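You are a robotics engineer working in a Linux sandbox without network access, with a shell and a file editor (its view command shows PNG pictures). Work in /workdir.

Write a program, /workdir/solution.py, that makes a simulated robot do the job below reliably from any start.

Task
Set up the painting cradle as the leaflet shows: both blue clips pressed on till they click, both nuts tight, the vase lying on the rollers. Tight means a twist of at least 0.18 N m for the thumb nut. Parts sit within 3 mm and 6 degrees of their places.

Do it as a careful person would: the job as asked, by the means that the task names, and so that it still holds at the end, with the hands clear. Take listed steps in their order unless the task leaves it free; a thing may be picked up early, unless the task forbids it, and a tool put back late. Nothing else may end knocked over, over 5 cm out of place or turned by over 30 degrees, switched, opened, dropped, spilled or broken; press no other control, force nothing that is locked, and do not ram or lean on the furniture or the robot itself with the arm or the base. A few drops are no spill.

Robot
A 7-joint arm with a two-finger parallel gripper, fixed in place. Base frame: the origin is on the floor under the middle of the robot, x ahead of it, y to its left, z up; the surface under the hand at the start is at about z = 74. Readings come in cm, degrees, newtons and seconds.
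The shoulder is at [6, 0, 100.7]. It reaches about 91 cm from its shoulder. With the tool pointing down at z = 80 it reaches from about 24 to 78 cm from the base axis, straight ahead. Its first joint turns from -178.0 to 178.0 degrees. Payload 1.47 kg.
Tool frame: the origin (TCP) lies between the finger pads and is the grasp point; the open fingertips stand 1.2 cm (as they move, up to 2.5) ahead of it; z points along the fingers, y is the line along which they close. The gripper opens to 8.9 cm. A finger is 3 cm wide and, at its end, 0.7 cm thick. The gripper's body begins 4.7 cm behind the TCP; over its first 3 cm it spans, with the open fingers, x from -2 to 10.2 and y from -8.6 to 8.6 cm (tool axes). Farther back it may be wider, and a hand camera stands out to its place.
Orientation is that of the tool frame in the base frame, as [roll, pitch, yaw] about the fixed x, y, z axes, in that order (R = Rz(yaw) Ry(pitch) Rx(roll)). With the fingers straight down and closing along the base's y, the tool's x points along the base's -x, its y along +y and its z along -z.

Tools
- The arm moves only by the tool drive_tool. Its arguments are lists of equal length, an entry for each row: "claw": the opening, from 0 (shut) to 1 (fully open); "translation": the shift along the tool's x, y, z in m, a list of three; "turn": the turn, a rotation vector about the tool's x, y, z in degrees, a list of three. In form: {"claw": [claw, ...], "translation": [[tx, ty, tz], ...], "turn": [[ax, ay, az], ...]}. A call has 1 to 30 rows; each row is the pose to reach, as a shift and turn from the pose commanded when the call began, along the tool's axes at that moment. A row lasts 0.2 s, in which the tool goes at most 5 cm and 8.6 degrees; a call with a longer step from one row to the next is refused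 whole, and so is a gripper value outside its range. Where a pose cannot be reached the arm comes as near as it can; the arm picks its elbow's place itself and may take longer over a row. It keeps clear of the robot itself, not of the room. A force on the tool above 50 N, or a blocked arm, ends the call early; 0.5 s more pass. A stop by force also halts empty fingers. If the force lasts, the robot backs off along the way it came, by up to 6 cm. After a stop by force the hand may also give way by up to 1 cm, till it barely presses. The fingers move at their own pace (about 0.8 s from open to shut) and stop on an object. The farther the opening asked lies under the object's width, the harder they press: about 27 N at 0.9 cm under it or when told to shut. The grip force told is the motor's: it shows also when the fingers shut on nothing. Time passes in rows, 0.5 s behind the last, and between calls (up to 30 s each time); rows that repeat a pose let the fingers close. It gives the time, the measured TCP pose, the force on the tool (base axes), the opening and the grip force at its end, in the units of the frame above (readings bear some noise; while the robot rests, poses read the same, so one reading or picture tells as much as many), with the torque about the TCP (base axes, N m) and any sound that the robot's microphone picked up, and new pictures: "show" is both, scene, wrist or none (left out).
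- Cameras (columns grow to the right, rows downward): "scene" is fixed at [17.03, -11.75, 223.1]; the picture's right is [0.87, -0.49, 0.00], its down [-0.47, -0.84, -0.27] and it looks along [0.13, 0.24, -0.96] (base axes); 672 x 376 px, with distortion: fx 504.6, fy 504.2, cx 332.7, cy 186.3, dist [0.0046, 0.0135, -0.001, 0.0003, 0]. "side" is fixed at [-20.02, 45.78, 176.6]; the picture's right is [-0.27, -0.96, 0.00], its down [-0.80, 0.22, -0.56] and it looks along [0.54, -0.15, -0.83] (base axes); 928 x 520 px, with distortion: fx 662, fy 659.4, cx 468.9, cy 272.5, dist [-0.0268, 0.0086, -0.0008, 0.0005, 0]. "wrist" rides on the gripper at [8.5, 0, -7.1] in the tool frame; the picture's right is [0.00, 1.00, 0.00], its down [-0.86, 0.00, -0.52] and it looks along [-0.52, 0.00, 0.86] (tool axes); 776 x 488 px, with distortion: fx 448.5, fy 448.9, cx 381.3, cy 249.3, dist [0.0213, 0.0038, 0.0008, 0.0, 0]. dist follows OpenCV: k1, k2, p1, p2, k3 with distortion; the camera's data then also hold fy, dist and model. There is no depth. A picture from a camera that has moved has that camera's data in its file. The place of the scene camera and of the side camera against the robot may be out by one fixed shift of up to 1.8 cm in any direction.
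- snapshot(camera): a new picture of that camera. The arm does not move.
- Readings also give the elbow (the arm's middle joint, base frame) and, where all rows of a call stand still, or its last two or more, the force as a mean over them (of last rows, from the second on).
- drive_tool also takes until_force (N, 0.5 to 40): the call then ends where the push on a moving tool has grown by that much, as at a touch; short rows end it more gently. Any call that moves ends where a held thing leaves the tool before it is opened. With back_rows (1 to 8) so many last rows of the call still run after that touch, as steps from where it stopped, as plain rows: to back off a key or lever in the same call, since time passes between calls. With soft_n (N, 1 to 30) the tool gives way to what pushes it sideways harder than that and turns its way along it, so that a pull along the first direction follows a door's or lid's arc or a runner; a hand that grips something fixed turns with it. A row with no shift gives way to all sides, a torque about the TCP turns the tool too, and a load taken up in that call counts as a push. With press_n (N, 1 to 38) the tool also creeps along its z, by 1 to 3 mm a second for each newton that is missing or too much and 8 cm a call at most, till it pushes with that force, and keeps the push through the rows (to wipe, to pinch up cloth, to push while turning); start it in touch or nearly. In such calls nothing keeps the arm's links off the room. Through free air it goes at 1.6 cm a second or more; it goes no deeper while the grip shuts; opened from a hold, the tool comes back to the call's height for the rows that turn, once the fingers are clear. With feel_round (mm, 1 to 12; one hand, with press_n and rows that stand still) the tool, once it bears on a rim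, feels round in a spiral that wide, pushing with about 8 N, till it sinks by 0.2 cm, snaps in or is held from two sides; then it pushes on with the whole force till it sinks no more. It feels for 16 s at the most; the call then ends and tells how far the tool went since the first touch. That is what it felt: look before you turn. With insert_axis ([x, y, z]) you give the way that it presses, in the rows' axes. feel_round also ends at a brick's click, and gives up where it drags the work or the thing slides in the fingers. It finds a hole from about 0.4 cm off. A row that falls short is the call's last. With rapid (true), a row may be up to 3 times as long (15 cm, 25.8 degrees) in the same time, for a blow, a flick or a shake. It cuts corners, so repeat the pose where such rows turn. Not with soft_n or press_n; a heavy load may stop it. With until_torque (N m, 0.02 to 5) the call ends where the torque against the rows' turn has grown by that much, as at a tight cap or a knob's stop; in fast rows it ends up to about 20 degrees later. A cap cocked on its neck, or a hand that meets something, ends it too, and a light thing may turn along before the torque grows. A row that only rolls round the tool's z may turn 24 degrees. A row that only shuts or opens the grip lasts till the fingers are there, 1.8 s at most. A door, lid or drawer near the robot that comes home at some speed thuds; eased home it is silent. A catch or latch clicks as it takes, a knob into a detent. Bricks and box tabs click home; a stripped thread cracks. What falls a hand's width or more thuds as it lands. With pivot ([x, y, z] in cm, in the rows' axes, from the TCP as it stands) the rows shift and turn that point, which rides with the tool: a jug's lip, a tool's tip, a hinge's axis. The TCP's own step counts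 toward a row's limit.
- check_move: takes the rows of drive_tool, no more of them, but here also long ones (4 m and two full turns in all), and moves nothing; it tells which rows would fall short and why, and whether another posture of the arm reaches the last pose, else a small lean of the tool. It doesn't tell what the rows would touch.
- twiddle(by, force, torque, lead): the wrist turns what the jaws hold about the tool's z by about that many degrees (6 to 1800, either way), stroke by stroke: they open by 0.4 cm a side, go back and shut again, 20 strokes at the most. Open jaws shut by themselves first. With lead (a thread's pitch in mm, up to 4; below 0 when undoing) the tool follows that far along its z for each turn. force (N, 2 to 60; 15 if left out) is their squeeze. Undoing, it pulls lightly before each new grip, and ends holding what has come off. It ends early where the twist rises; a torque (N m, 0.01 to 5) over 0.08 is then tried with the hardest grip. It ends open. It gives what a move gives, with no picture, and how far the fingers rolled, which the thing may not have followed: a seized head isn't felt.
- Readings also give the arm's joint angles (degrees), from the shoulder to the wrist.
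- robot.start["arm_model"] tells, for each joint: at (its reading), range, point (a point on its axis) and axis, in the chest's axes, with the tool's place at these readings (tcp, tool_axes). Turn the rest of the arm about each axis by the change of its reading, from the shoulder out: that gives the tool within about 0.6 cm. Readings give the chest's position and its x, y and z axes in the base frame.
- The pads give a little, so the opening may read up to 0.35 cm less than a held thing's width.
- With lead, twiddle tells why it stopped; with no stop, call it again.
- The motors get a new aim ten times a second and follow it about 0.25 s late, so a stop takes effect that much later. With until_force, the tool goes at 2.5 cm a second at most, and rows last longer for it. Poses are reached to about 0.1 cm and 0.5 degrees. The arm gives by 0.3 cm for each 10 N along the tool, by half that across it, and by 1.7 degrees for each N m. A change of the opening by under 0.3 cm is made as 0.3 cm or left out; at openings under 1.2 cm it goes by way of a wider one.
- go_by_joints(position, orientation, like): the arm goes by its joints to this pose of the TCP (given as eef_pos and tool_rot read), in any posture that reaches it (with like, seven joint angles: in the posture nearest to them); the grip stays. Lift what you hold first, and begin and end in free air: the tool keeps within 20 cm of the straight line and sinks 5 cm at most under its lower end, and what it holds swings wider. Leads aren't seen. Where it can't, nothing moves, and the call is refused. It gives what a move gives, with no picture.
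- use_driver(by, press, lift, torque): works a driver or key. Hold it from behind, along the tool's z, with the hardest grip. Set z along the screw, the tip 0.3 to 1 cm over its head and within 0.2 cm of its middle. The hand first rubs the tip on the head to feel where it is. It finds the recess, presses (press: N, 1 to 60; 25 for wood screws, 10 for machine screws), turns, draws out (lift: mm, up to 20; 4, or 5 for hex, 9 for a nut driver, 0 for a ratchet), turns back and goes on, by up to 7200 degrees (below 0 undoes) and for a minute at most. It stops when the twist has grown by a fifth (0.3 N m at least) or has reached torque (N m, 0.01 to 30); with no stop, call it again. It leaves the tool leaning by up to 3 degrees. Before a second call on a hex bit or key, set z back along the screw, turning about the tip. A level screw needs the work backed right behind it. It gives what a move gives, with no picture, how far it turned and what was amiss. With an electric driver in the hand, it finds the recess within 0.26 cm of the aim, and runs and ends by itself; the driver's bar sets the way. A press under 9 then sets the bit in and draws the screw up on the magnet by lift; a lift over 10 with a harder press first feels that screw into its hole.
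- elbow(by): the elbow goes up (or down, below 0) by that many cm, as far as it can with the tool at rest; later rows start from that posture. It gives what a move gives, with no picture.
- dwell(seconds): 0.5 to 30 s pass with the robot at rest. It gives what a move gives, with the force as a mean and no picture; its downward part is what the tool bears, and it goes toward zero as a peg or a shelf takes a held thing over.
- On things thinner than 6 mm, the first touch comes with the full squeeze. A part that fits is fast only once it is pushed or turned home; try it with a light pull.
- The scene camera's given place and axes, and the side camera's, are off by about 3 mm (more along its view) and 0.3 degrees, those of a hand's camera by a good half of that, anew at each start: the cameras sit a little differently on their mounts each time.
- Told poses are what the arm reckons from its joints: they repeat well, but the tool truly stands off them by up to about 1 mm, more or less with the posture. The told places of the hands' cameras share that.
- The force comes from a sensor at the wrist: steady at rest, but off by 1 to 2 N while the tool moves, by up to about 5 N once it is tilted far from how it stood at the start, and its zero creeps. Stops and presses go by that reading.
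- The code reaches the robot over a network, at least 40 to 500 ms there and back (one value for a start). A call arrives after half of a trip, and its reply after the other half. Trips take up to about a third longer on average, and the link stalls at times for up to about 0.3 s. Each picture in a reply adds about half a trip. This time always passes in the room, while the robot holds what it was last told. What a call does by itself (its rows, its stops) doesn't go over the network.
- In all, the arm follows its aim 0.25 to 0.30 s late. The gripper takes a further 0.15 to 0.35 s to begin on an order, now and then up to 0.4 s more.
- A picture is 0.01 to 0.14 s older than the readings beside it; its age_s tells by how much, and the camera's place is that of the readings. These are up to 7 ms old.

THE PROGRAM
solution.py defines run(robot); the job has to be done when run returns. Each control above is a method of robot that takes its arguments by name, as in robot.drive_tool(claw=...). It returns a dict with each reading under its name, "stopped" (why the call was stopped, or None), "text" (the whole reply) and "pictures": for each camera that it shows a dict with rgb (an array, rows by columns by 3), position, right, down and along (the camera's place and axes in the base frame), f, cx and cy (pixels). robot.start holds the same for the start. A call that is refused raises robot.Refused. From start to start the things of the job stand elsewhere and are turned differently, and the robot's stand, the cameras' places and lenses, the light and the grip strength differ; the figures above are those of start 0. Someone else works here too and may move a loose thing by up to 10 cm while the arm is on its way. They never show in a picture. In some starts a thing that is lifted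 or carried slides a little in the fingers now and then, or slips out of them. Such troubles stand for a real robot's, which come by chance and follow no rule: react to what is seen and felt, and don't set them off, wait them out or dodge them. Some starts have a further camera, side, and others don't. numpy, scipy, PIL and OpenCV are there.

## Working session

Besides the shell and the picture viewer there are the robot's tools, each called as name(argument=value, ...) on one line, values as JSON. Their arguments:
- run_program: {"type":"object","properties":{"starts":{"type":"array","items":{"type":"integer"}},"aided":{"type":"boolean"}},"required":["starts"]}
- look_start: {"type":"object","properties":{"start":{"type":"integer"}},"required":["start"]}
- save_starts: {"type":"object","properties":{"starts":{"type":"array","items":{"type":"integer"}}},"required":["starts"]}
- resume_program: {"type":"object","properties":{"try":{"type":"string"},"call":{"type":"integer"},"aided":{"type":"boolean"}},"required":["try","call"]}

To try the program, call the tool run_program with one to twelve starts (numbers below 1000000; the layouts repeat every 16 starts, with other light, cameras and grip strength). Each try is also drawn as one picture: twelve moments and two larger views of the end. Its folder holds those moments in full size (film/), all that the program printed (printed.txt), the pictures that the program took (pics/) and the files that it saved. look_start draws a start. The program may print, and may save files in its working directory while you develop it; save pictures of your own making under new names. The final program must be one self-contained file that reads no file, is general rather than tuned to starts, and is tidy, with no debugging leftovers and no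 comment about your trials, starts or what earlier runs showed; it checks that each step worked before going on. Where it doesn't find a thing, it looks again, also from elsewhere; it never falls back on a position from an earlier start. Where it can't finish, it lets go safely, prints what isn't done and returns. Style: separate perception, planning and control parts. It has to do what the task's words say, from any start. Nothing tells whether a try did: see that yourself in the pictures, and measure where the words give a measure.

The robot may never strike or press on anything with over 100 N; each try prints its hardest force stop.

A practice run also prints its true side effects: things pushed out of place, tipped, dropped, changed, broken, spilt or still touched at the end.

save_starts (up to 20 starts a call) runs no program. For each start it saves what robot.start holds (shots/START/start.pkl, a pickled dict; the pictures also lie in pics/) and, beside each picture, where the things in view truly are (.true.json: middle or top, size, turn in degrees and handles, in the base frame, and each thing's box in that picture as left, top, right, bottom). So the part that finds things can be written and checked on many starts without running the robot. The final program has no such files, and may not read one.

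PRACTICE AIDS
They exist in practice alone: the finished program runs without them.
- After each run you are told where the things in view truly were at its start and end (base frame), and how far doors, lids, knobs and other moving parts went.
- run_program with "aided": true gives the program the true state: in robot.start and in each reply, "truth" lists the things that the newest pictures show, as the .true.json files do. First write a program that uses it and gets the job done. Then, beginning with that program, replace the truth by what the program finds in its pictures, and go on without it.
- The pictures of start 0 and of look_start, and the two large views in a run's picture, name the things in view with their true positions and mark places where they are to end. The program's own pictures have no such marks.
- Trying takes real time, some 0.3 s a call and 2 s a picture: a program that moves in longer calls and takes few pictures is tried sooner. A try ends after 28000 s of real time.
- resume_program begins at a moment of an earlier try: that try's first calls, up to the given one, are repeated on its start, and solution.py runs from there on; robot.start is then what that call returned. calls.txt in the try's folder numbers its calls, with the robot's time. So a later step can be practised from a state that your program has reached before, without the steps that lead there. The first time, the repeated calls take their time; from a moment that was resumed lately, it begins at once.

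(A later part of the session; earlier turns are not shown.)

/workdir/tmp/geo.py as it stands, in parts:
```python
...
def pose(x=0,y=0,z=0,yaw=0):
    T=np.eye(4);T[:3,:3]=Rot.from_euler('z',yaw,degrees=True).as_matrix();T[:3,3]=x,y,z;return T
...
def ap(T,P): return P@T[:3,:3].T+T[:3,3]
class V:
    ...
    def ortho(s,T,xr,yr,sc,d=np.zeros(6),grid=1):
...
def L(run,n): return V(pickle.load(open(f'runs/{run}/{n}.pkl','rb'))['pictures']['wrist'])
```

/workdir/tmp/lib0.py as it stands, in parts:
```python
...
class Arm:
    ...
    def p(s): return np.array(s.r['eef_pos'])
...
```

View /workdir/tmp/a.png

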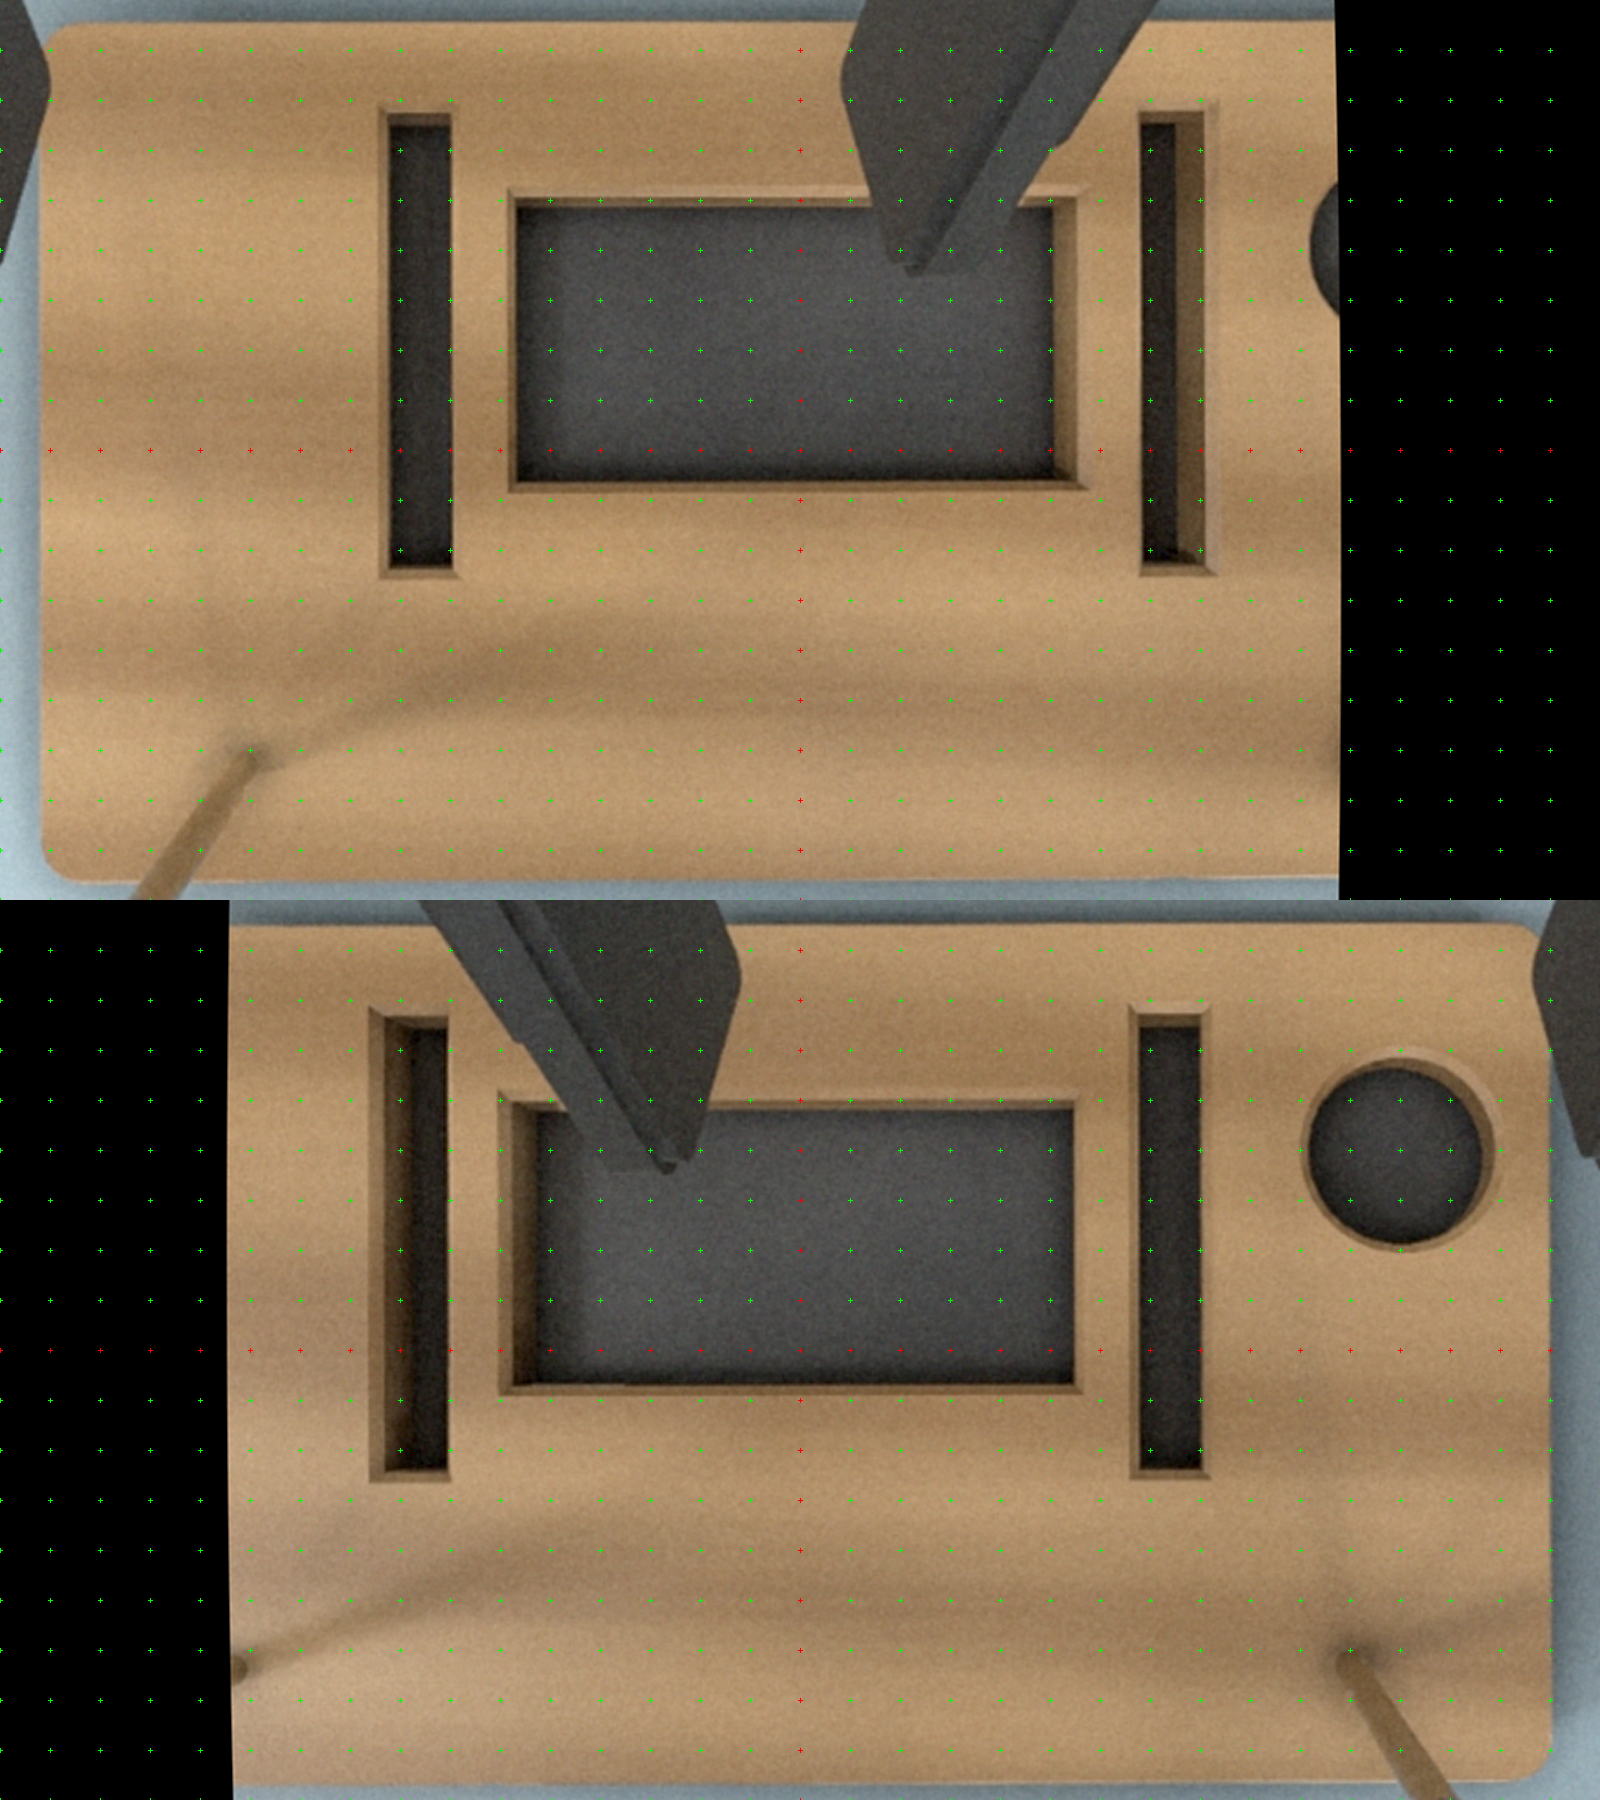

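```bash
cd /workdir; cat >> tmp/geo.py <<'E'
def rrect(hx,hy,r,z,cx=0,cy=0,n=5):
    pts=[]
    for k,(sx,sy) in enumerate([(1,1),(-1,1),(-1,-1),(1,-1)]):
        for a in np.radians(np.linspace(90*k,90*k+90,n if r>0 else 1)):
            pts.append([cx+sx*(hx-r)+r*np.cos(a),cy+sy*(hy-r)+r*np.sin(a),z])
    return np.array(pts)
def circ(r,z,cx=0,cy=0,n=32):
    a=np.arange(n)*2*np.pi/n; return np.c_[cx+r*np.cos(a),cy+r*np.sin(a),np.full(n,z)]
def inside(poly,uv,m):
    a=poly; b=np.roll(poly,-1,0); d=b-a; n=np.c_[d[:,1],-d[:,0]]; n/=np.linalg.norm(n,axis=1)[:,None]+1e-9
    n*=np.sign(np.sum(n*((a+b)/2-poly.mean(0)),1))[:,None]
    return (np.einsum('ijk,jk->ij',uv[:,None]-a,n)).max(1)<m
def hull2(uv): return cv2.convexHull(uv.astype(np.float32),returnPoints=False).ravel()
def fit(views,model,feat,x0,prior=None,ranges=(10,6,3,2,2),dcam=None,show=None,minc=0.04):
    """model(x)-> list of (verts world, polarity, only_inside idx list, only_outside idx list); last 6 params camera if dcam None"""
    x=np.array(x0,float)
    cam=(lambda x:x[-6:]) if dcam is None else (lambda x:dcam)
    F=[feat(v.f) for v in views]
    for rg in ranges:
        obs=[]
        for v,f in zip(views,F):
            M=model(x); UV=[v.pr(m[0],cam(x)) for m in M]; H=[hull2(u) for u in UV]
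            fm=(v.f.max(2)<75)&(np.ptp(v.f,axis=2)<12); fm[:315]=0; fm[:,225:545]=0; fm=cv2.dilate(fm.astype(np.uint8),np.ones((15,15)))
            for k,(m,uv,h) in enumerate(zip(M,UV,H)):
                if m[1]==0: continue
                I,J,Tt=[],[],[]
                for i,j in zip(h,np.roll(h,-1)):
                    n=int(min(200,np.linalg.norm(uv[i]-uv[j])/5))+1
                    for t in (np.arange(n)+.5)/n: I.append(i);J.append(j);Tt.append(t)
                I,J,Tt=np.array(I),np.array(J),np.array(Tt)[:,None]
                P=m[0][I]*(1-Tt)+m[0][J]*Tt; p=v.pr(P,cam(x)); d=v.pr(P+(m[0][J]-m[0][I])*1e-3,cam(x))-p
                n=np.c_[d[:,1],-d[:,0]]; n/=np.linalg.norm(n,axis=1)[:,None]; n*=np.sign(np.sum(n*(p-uv[h].mean(0)),1))[:,None]
                ok=(p[:,0]>12)&(p[:,0]<764)&(p[:,1]>12)&(p[:,1]<476)
                ok[ok]&=fm[p[ok,1].astype(int),p[ok,0].astype(int)]==0
                for q in m[2]: ok&=inside(UV[q][H[q]],p,0.3)
                for q in m[3]: ok&=~inside(UV[q][H[q]],p,2)
                s=np.arange(-rg-1,rg+1.01,.5); q=p[:,None]+s[:,None]*n[:,None]
                pr=map_coordinates(f,[q[...,1],q[...,0]],order=1,mode='nearest'); g=(pr[:,:-4]-pr[:,4:])*m[1]
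                b=np.clip(g.argmax(1),1,g.shape[1]-2); r=np.arange(len(b)); y0,y1,y2=g[r,b-1],g[r,b],g[r,b+1]
                off=s[2:-2][b]+.5*np.clip(.5*(y0-y2)/(y0-2*y1+y2-1e-9),-1,1); ok&=y1>minc
                if ok.any(): obs.append((v,k,I[ok],J[ok],Tt[ok],(p+off[:,None]*n)[ok],n[ok]))
        def res(x,pri=True):
            M=model(x); out=[np.sum((v.pr(M[k][0][I]*(1-T)+M[k][0][J]*T,cam(x))-e)*n,1) for v,k,I,J,T,e,n in obs]
            if prior is not None and pri: out.append((x-x0)/np.array(prior))
            return np.concatenate(out)
        x=least_squares(res,x,loss='cauchy',f_scale=max(.5,rg/5),max_nfev=15).x
    r=res(x,False); print('n',len(r),'med',np.median(abs(r)).round(3),'in',np.mean(abs(r)<1).round(3))
    if show:
        ims=[]
        for v in views:
            pts=[o[5] for o in obs if o[0] is v]
            if not pts: continue
            pts=np.vstack(pts); lo=np.maximum(pts.min(0)-25,0).astype(int); hi=(pts.max(0)+25).astype(int)
            im=np.clip(255*(v.rgb[lo[1]:hi[1],lo[0]:hi[0],::-1]/200)**.8,0,255).astype(np.uint8); sc=min(520/im.shape[1],400/im.shape[0])
            im=cv2.resize(im,None,fx=sc,fy=sc,interpolation=cv2.INTER_CUBIC)
            for m in model(x):
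                uv=v.pr(m[0],cam(x)); h=hull2(uv); t=np.linspace(0,1,12)[:,None,None]; P=(m[0][h]*(1-t)+m[0][np.roll(h,-1)]*t).transpose(1,0,2).reshape(-1,3)
                cv2.polylines(im,[(((v.pr(P,cam(x))-lo+.5)*sc-.5)*16).astype(np.int32)],True,(0,255,0),1,cv2.LINE_AA,4)
            o=np.zeros((400,520,3),np.uint8); o[:im.shape[0],:im.shape[1]]=im[:400,:520]; ims.append(o)
        while len(ims)%3: ims.append(ims[0]*0)
        cv2.imwrite(show,np.vstack([np.hstack(ims[i:i+3]) for i in range(0,min(6,len(ims)),3)]))
    return x
E
cat > tmp/cal.py <<'E'
import sys; sys.path.insert(0,'tmp')
from geo import *
names=['base_top','base_l','base_r','base_obl','stud','vase_top','vase_obl','rest_top','roller_top','pan_top']
vs=[L('004_start7',n) for n in names]
N='bx by yaw ztop zlow zfloor zthroat sx sy shx shy phx phy py cx cy cr'.split()
x0=[47,2,-90,2.0,.8,.8,1.8,7.4,2.2,.65,4.55,5.55,2.8,2.2,12,4,1.9]+[0]*6
def model(x):
    bx,by,yaw,zt,zl,zf,zh,sx,sy,shx,shy,phx,phy,py,cx,cy,cr=x[:17]
    B=pose(bx,by,74,yaw); M=[(np.vstack([rrect(15,8.5,.8,zt),rrect(15,8.5,.8,zl)]),1,[],[])]
    for f in (lambda z:rrect(shx,shy,0,z,sx,sy),lambda z:rrect(shx,shy,0,z,-sx,sy),lambda z:rrect(phx,phy,0,z,0,py),lambda z:circ(cr,z,cx,cy)):
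        k=len(M); M+=[(f(zf),-1,[k+1],[]),(f(zh),-1,[k],[])]
    return [(ap(B,m[0]),*m[1:]) for m in M]
feat=lambda f:(f[...,0]-f[...,2])/100
x=fit(vs,model,feat,np.array(x0,float),prior=[.01,.01,.01]+[1]*14+[.17]*6,show='tmp/a.png')
print(dict(zip(N,x.round(3).tolist())),x[-6:])
np.save('tmp/dcam7.npy',x[-6:])
E
python3 tmp/cal.py
```

```text
n 3274 med 0.279 in 0.912
{'bx': 47.07, 'by': 1.999, 'yaw': -90.041, 'ztop': 2.011, 'zlow': 1.071, 'zfloor': 1.073, 'zthroat': 1.891, 'sx': 7.513, 'sy': 2.292, 'shx': 0.646, 'shy': 4.705, 'phx': 5.602, 'phy': 2.844, 'py': 2.184, 'cx': 12.097, 'cy': 3.995, 'cr': 1.874} [-0.024 -0.015  0.124 -0.282 -0.216  0.162]
```

View /workdir/tmp/a.png

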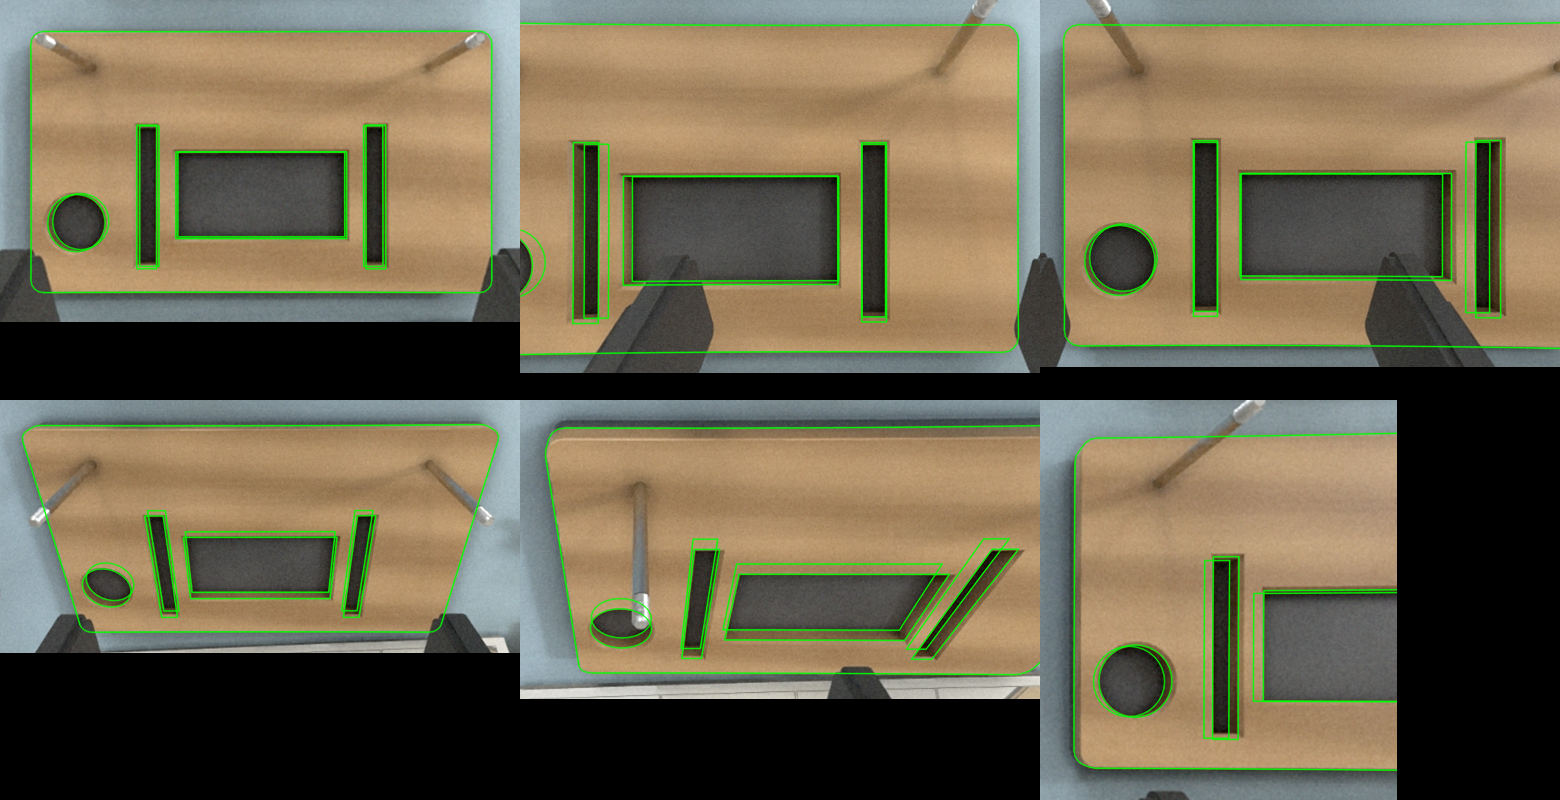

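```bash
cd /workdir; sed -i 's|^feat=lambda.*|feat=lambda f:(f[...,0]-f[...,2])/(f[...,0]+f[...,2]+15)*2|' tmp/cal.py; python3 tmp/cal.py; cat > tmp/v.py <<'E'
import sys; sys.path.insert(0,'tmp')
from geo import *
d=np.load('tmp/dcam7.npy')
def side(x,y,z,yaw):
    T=pose(x,y,z,yaw); T[:3,:3]=T[:3,:3]@np.array([[1,0,0],[0,0,-1],[0,1,0]]); return T
l=lambda n:L('004_start7',n)
a=[l('cheek_side').ortho(side(61,34.4,74.8,0),(-6,6),(0,7.5),60,d),
l('cheek_side').ortho(side(61,28.4,74.8,0),(-6,6),(0,7.5),60,d),
l('cheek_obl').ortho(pose(61,29,80.6,0),(-6,6),(-1.5,6),60,d),
l('clip_obl').ortho(side(30.8-np.cos(.244),22.4-np.sin(.244),74,-76),(-6,6),(-2,5.5),60,d),
l('vase_obl').ortho(side(51.9,-22.3,74,-110),(-3.75,3.75),(0,12),60,d).transpose(1,0,2),
l('stud').ortho(side(40.8,-9,74,-90),(-3.75,3.75),(0,12),60,d).transpose(1,0,2)]
a=[x[:450,:720] for x in a]
cv2.imwrite('tmp/a.png',np.vstack([np.hstack(a[i:i+2]) for i in (0,2,4)]))
E
python3 tmp/v.py
```

```text
n 3200 med 0.371 in 0.858
{'bx': 47.154, 'by': 2.001, 'yaw': -90.023, 'ztop': 2.048, 'zlow': 0.983, 'zfloor': 1.126, 'zthroat': 1.928, 'sx': 7.506, 'sy': 2.155, 'shx': 0.547, 'shy': 4.441, 'phx': 5.517, 'phy': 2.757, 'py': 2.172, 'cx': 12.102, 'cy': 3.976, 'cr': 1.782} [-0.015  0.047  0.125 -0.292 -0.216  0.153]
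```

View /workdir/tmp/a.png

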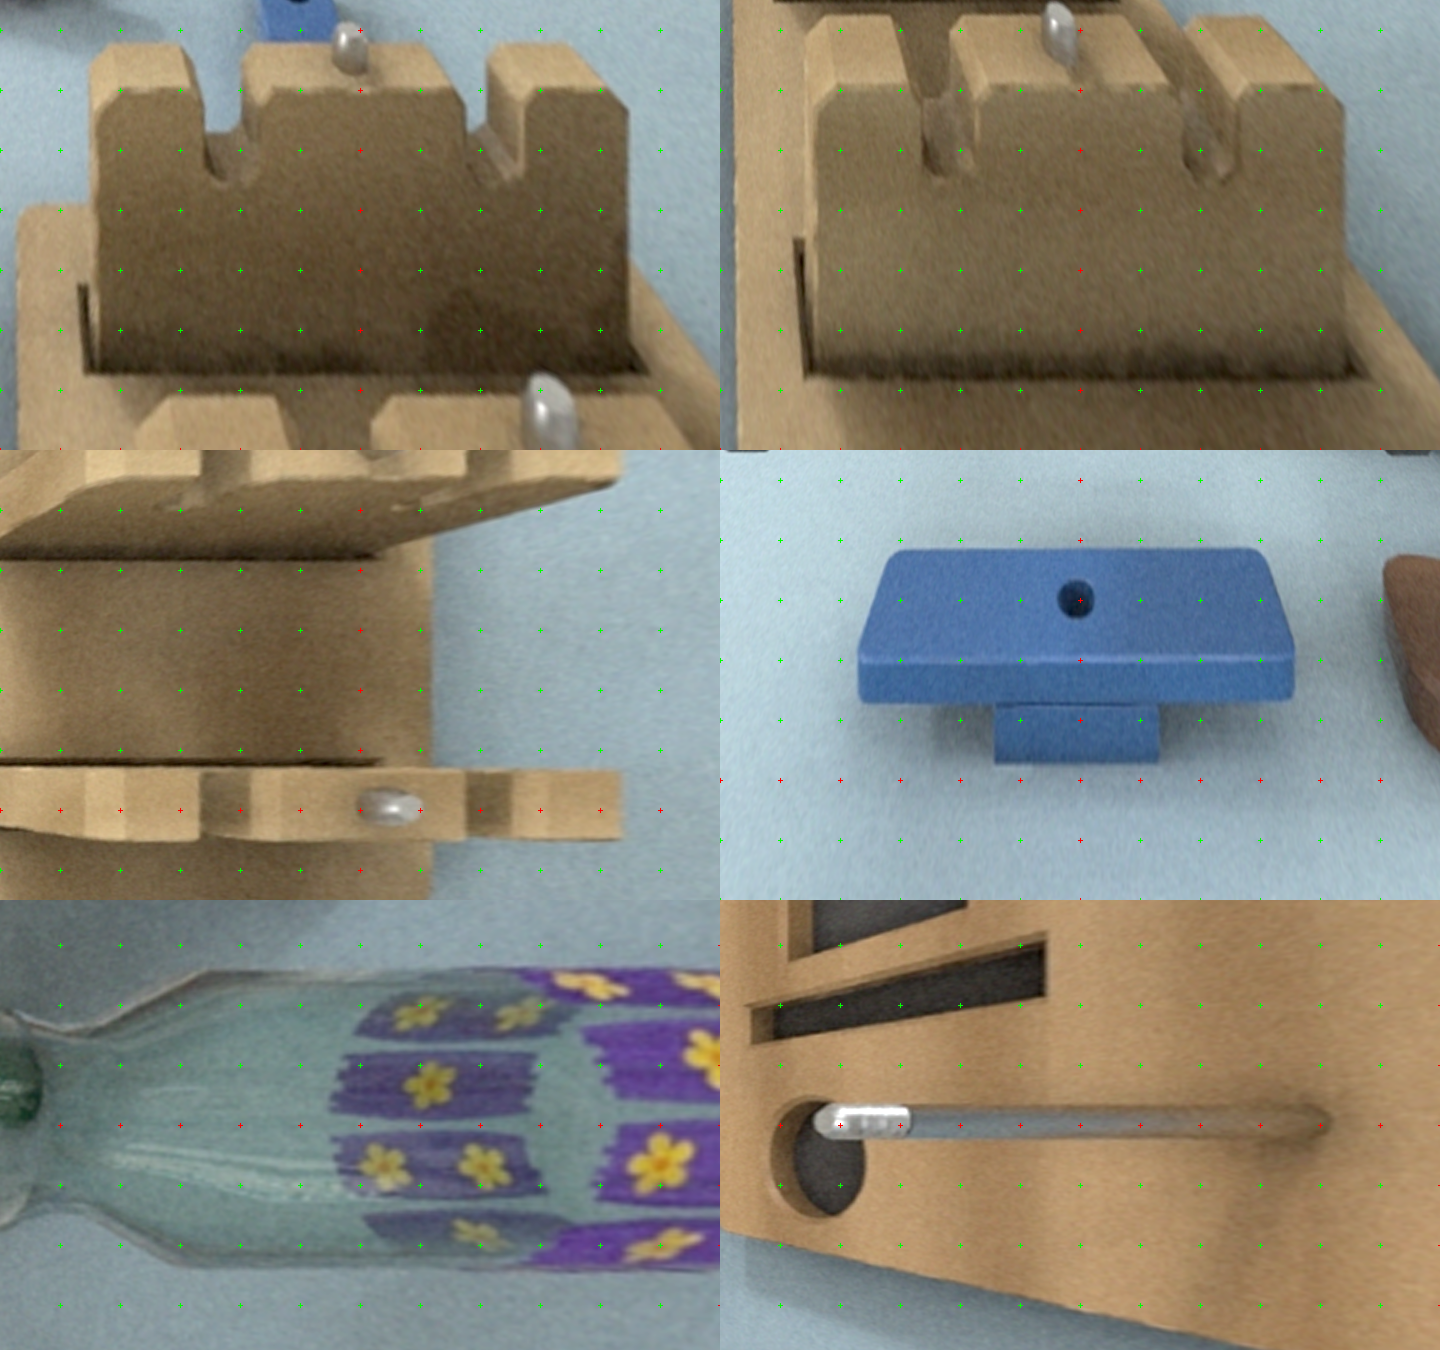

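```bash
cd /workdir; df -h . | tail -1; cat > tmp/v.py <<'E'
import sys,json; sys.path.insert(0,'tmp')
from geo import *
ims=[]
for s in (0,2,3,4,6,9,10,12,15):
    d=pickle.load(open(f'shots/{s}/start.pkl','rb')); v=V(d['pictures']['scene'])
    T=[t for c in ('scene','side','wrist') for t in json.load(open(f'shots/{s}/pics/000_{c}.true.json'))['things']]
    b=[t for t in T if t['name']=='cradle base'][0]; yaw=-45 if abs((b['yaw']+45+90)%180-90)<22 else -90
    B=pose(*b['centre'][:2],74,yaw)
    print(s,ap(np.linalg.inv(B),np.array([6,0,74.])),d['arm_model']['point'][0],[ (ap(np.linalg.inv(B),np.array(t['centre'])),t['yaw']-yaw) for t in T if t['name']=='leaflet'][:1])
    ims.append(v.ortho(B,(-70,80),(-70,50),4,grid=10))
cv2.imwrite('tmp/a.png',np.vstack([np.hstack(ims[i:i+3]) for i in (0,3,6)]))
E
python3 tmp/v.py
```

```text
/dev/vda        252G  1.6G   80G   2% /
0 [ -3.748 -47.73    0.   ] [6.0, 0.0, 0.0] []
2 [ 22. -41.   0.] [6.0, 0.0, 0.0] [(array([ 1. , 23.3, 13.3]), 1.0)]
3 [ 12.233 -48.578   0.   ] [6.0, 0.0, 0.0] []
4 [ -3. -41.   0.] [6.0, 0.0, 0.0] []
6 [  6.435 -51.265   0.   ] [6.0, 0.0, 0.0] []
9 [-13.718 -52.75    0.   ] [6.0, 0.0, 0.0] []
10 [ -2.1 -43.1   0. ] [6.0, 0.0, 0.0] []
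12 [  2. -51.   0.] [6.0, 0.0, 0.0] []
15 [  1.273 -52.75    0.   ] [6.0, 0.0, 0.0] []
```

View /workdir/tmp/a.png

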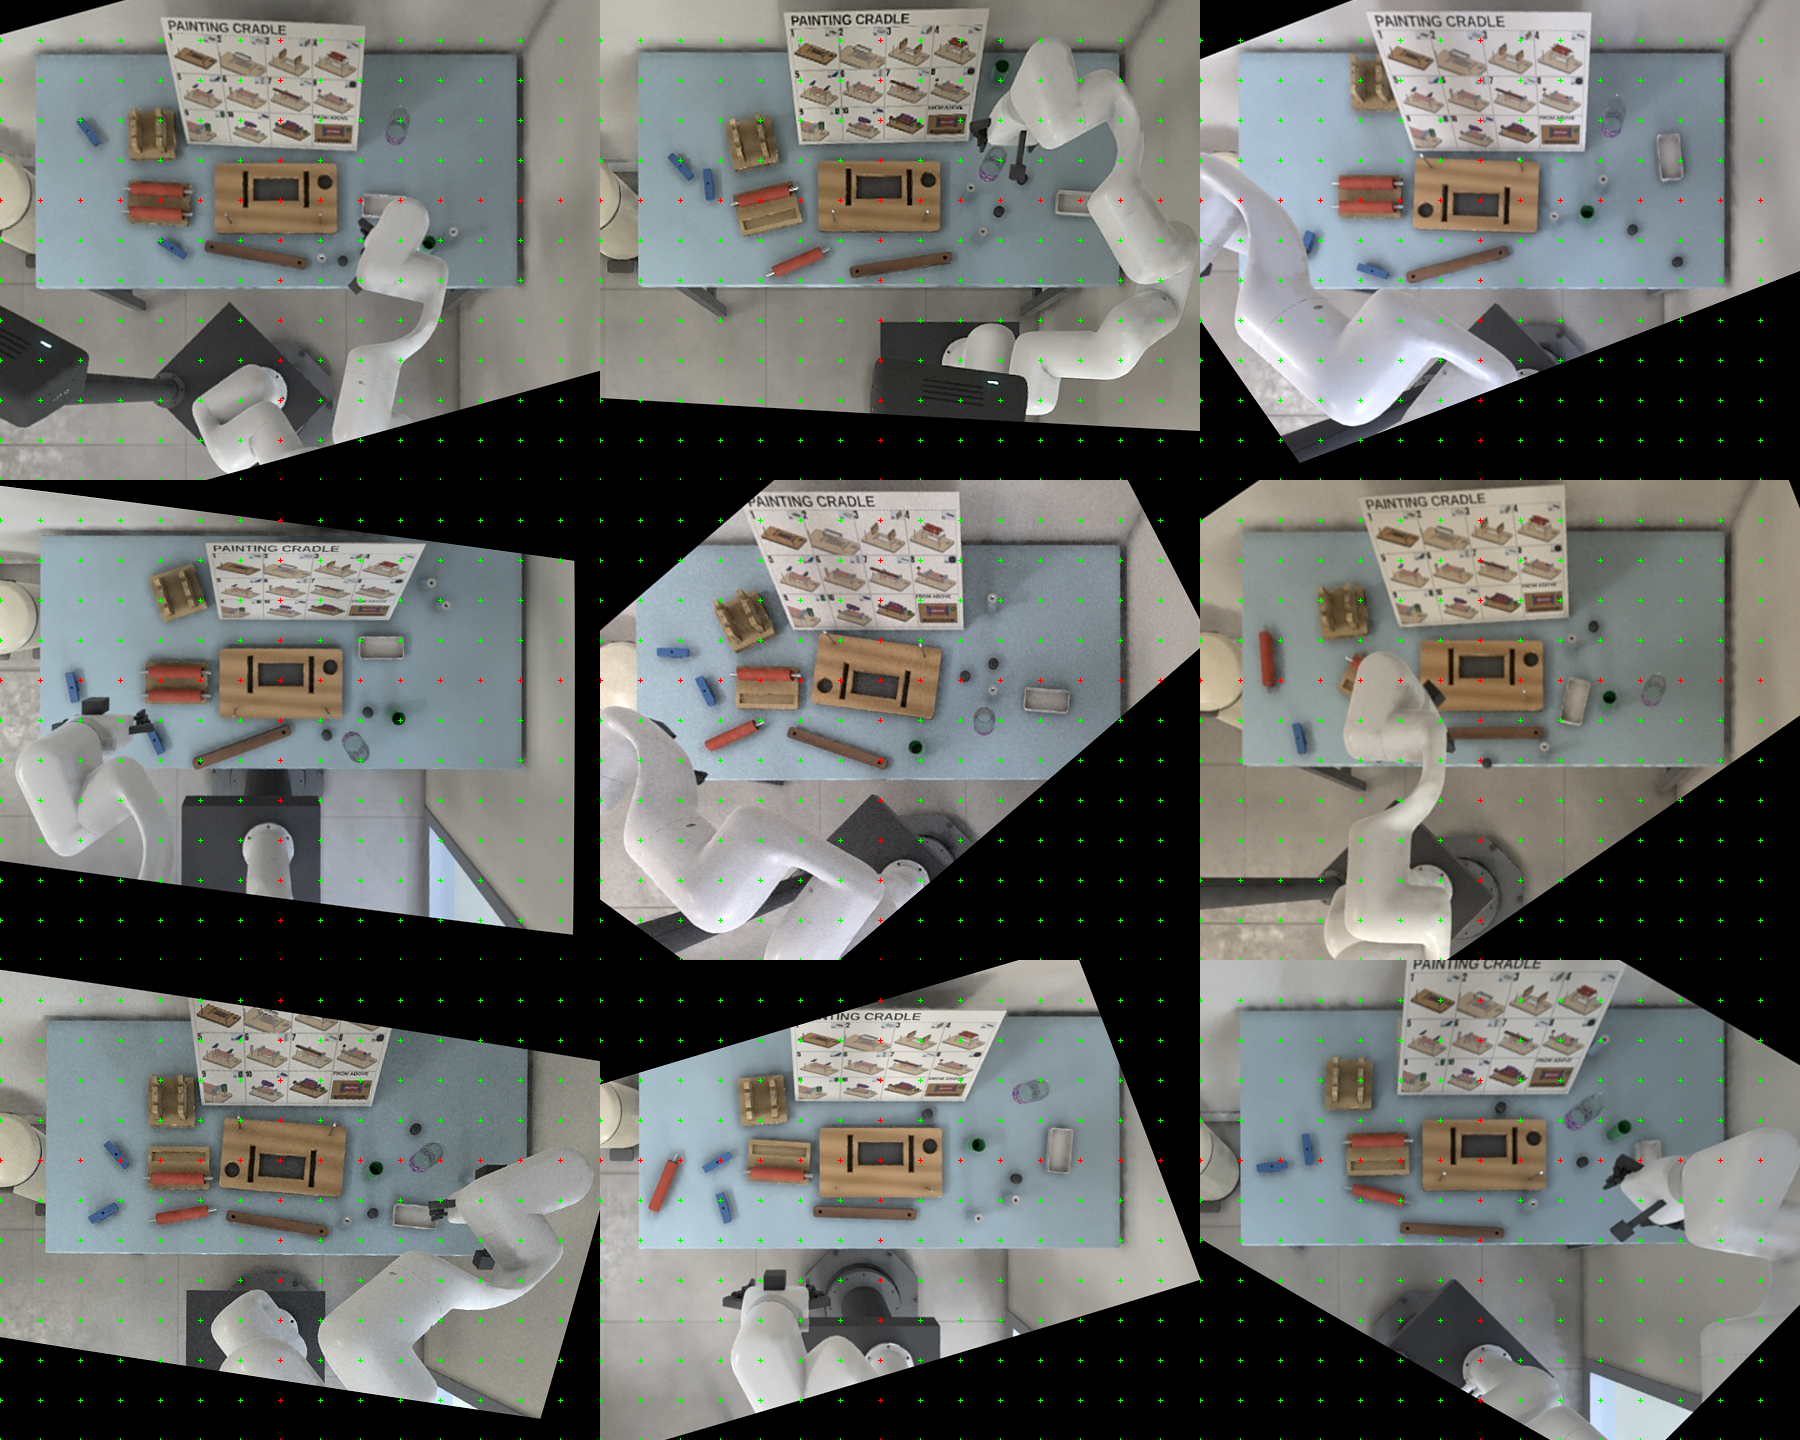

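```bash
cd /workdir; mkdir -p src; cat > src/10_geometry.py <<'E'
"""Sets up the painting cradle in the order of its leaflet.

Units are centimetres, degrees and newtons; a pose is a 4 x 4 matrix.
Sections: geometry, models, perception, planning, control, the job.
"""
import itertools
from dataclasses import dataclass, field
from functools import lru_cache

import cv2
import numpy as np
from numpy.linalg import inv, norm
from scipy.spatial import ConvexHull
from scipy.spatial.transform import Rotation


class Trouble(Exception):
    """A step did not go as planned; it may be tried again."""


# ======================================================================
# Geometry
# ======================================================================

UP = np.array([0.0, 0.0, 1.0])


def frame(x=0.0, y=0.0, z=0.0, yaw=0.0, pitch=0.0, roll=0.0):
    pose = np.eye(4)
    pose[:3, :3] = Rotation.from_euler("xyz", [roll, pitch, yaw], degrees=True).as_matrix()
    pose[:3, 3] = x, y, z
    return pose


def nudge(change):
    """The pose for a shift and a rotation vector, six numbers in all."""
    pose = np.eye(4)
    pose[:3, :3] = cv2.Rodrigues(np.radians(np.asarray(change[3:], float)))[0]
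    pose[:3, 3] = change[:3]
    return pose


def difference(start, end):
    """Shift and rotation vector from one pose to another, in the first one's axes."""
    step = inv(start) @ end
    return np.r_[step[:3, 3], Rotation.from_matrix(step[:3, :3]).as_rotvec(degrees=True)]


def shifted(pose, x=0.0, y=0.0, z=0.0):
    """The pose moved along the room's axes."""
    moved = pose.copy()
    moved[:3, 3] += x, y, z
    return moved


def apply(pose, points):
    return np.asarray(points, float) @ pose[:3, :3].T + pose[:3, 3]


def unit(vectors):
    return vectors / (norm(vectors, axis=-1, keepdims=True) + 1e-12)


def dot(a, b):
    return np.sum(a * b, axis=-1)


def heading(vector):
    return np.degrees(np.arctan2(vector[1], vector[0]))


def wrap(angle):
    return (angle + 180.0) % 360.0 - 180.0


def gap(a, b):
    """Level distance between two poses."""
    return norm(a[:2, 3] - b[:2, 3])


def straight(start, end, step=3.5, turn=7.0):
    """Poses on the line from start (left out) to end."""
    change = difference(start, end)
    count = int(np.ceil(max(norm(change[:3]) / step, norm(change[3:]) / turn, 1e-6)))
    return [start @ nudge(change * k / count) for k in range(1, count + 1)]


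def circle(radius, z, x=0.0, y=0.0, count=32):
    angle = np.arange(count) * 2 * np.pi / count
    return np.c_[x + radius * np.cos(angle), y + radius * np.sin(angle), np.full(count, z)]


def oblong(half_x, half_y, z, radius=0.0, x=0.0, y=0.0):
    """Counterclockwise outline of a rectangle with round corners."""
    points = []
    for quarter, (sx, sy) in enumerate([(1, 1), (-1, 1), (-1, -1), (1, -1)]):
        for angle in np.radians(90 * quarter + np.linspace(0, 90, 5 if radius else 1)):
            points.append([x + sx * (half_x - radius) + radius * np.cos(angle),
                           y + sy * (half_y - radius) + radius * np.sin(angle), z])
    return np.array(points)


def box(xs, ys, zs):
    return np.array(list(itertools.product(xs, ys, zs)), float)


def drum(profile, x=0.0, y=0.0):
    """Corner points of a convex body of revolution, from (radius, height) pairs."""
    return np.vstack([circle(radius, z, x, y, 12) for radius, z in profile])


class Solids:
    """A set of convex bodies, each given by its bounding planes."""

    def __init__(self, bodies=()):
        self.bodies = list(bodies)
        self.planes = np.vstack(self.bodies) if self.bodies else np.zeros((0, 4))
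        self.first = np.cumsum([0] + [len(body) for body in self.bodies[:-1]])

    @classmethod
    def around(cls, point_sets):
        return cls(np.unique(ConvexHull(points).equations.round(6), axis=0) for points in point_sets)

    def at(self, pose):
        back = inv(pose)
        return Solids(body @ back for body in self.bodies)

    def grown(self, margin):
        return Solids(body - [0, 0, 0, margin] for body in self.bodies)

    def __add__(self, other):
        return Solids(self.bodies + other.bodies)

    def _heights(self, points):
        return points @ self.planes[:, :3].T + self.planes[:, 3]

    def distance(self, points):
        """A lower bound of each point's distance to the bodies; negative inside."""
        if not self.bodies:
            return np.full(points.shape[:-1], np.inf)
        return np.maximum.reduceat(self._heights(points), self.first, axis=-1).min(axis=-1)

    def hide(self, eye, points):
        """Whether a body stands between the eye and each point."""
        if not self.bodies or not len(points):
            return np.zeros(len(points), bool)
        near = self._heights(eye)
        slope = self._heights(points) - near
        slope[np.abs(slope) < 1e-9] = 1e-9
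        cut = -near / slope
        enter = np.maximum.reduceat(np.where(slope < 0, cut, 0.0), self.first, axis=1)
        leave = np.minimum.reduceat(np.where(slope > 0, cut, 1.0), self.first, axis=1)
        return (np.maximum(enter, 0.0) < np.minimum(leave, 1.0)).any(axis=1)


OUTLINE, CREASE, BORDER = 0, 1, 2


@dataclass
class Edges:
    """Directed edges with the normals of the faces on their left and right.

    An OUTLINE edge shows only against the background, a CREASE also between its two
    faces, and a BORDER has the part's colour on its left face alone.
    """
    start: np.ndarray
    end: np.ndarray
    left: np.ndarray
    right: np.ndarray
    style: np.ndarray

    def at(self, pose):
        turn = pose[:3, :3].T
        return Edges(apply(pose, self.start), apply(pose, self.end),
                     self.left @ turn, self.right @ turn, self.style)

    def __add__(self, other):
        return Edges(*(np.concatenate(pair) for pair in zip(vars(self).values(), vars(other).values())))


def loft(rings, styles=None, ribs=OUTLINE, hollow=False):
    """Edges of a body, or a hollow in a level top, through counterclockwise rings, lowest first."""
    rings = np.array(rings)[:, ::-1] if hollow else np.array(rings)
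    ahead = np.roll(rings, -1, axis=1)
    along = ahead - rings
    sides = unit(np.cross(along[:-1] + along[1:], rings[1:] + ahead[1:] - rings[:-1] - ahead[:-1]))
    top = np.tile(UP, (1, rings.shape[1], 1))
    faces = np.concatenate([top if hollow else -top, sides, top])
    level = Edges(*(a.reshape(-1, 3) for a in (rings, ahead, faces[1:], faces[:-1])),
                  np.repeat(styles or [OUTLINE] * len(rings), rings.shape[1]))
    rising = Edges(*(a.reshape(-1, 3) for a in (rings[:-1], rings[1:], np.roll(sides, 1, axis=1), sides)),
                   np.full(sides.shape[0] * sides.shape[1], ribs))
    return level + rising


def lathe(profile, styles=None, x=0.0, y=0.0, hollow=False):
    return loft([circle(radius, z, x, y) for radius, z in profile], styles, hollow=hollow)


def patch(outline, hole=False):
    """The border of a flat, level area of the part's colour, or of a hole in it."""
    outline = outline[::-1] if hole else outline
    normals = np.tile(UP, (len(outline), 1))
    return Edges(outline, np.roll(outline, -1, axis=0), normals, normals, np.full(len(outline), BORDER))


E
cat > tmp/v.py <<'E'
import sys; sys.path.insert(0,'tmp')
from geo import *
ims=[]
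for k in (0,2,4):
    r=pickle.load(open(f'runs/005_start7/g{k}.pkl','rb')); v=V(r['pictures']['scene'])
    T=np.eye(4); T[:3,:3]=Rot.from_euler('xyz',r['tool_rot'],degrees=True).as_matrix(); T[:3,3]=r['eef_pos']
    M=np.eye(4); M[:3,:3]=np.array([[0,1,0],[0,0,-1],[-1,0,0]]).T if k<4 else np.array([[1,0,0],[0,0,-1],[0,1,0]]).T
    im=v.ortho(T@M,(-12,12),(-5,22),25,grid=2); ims.append((255*(im/255)**.7).astype(np.uint8))
cv2.imwrite('tmp/a.png',np.hstack(ims))
E
python3 tmp/v.py
```

```text
(no output)
```

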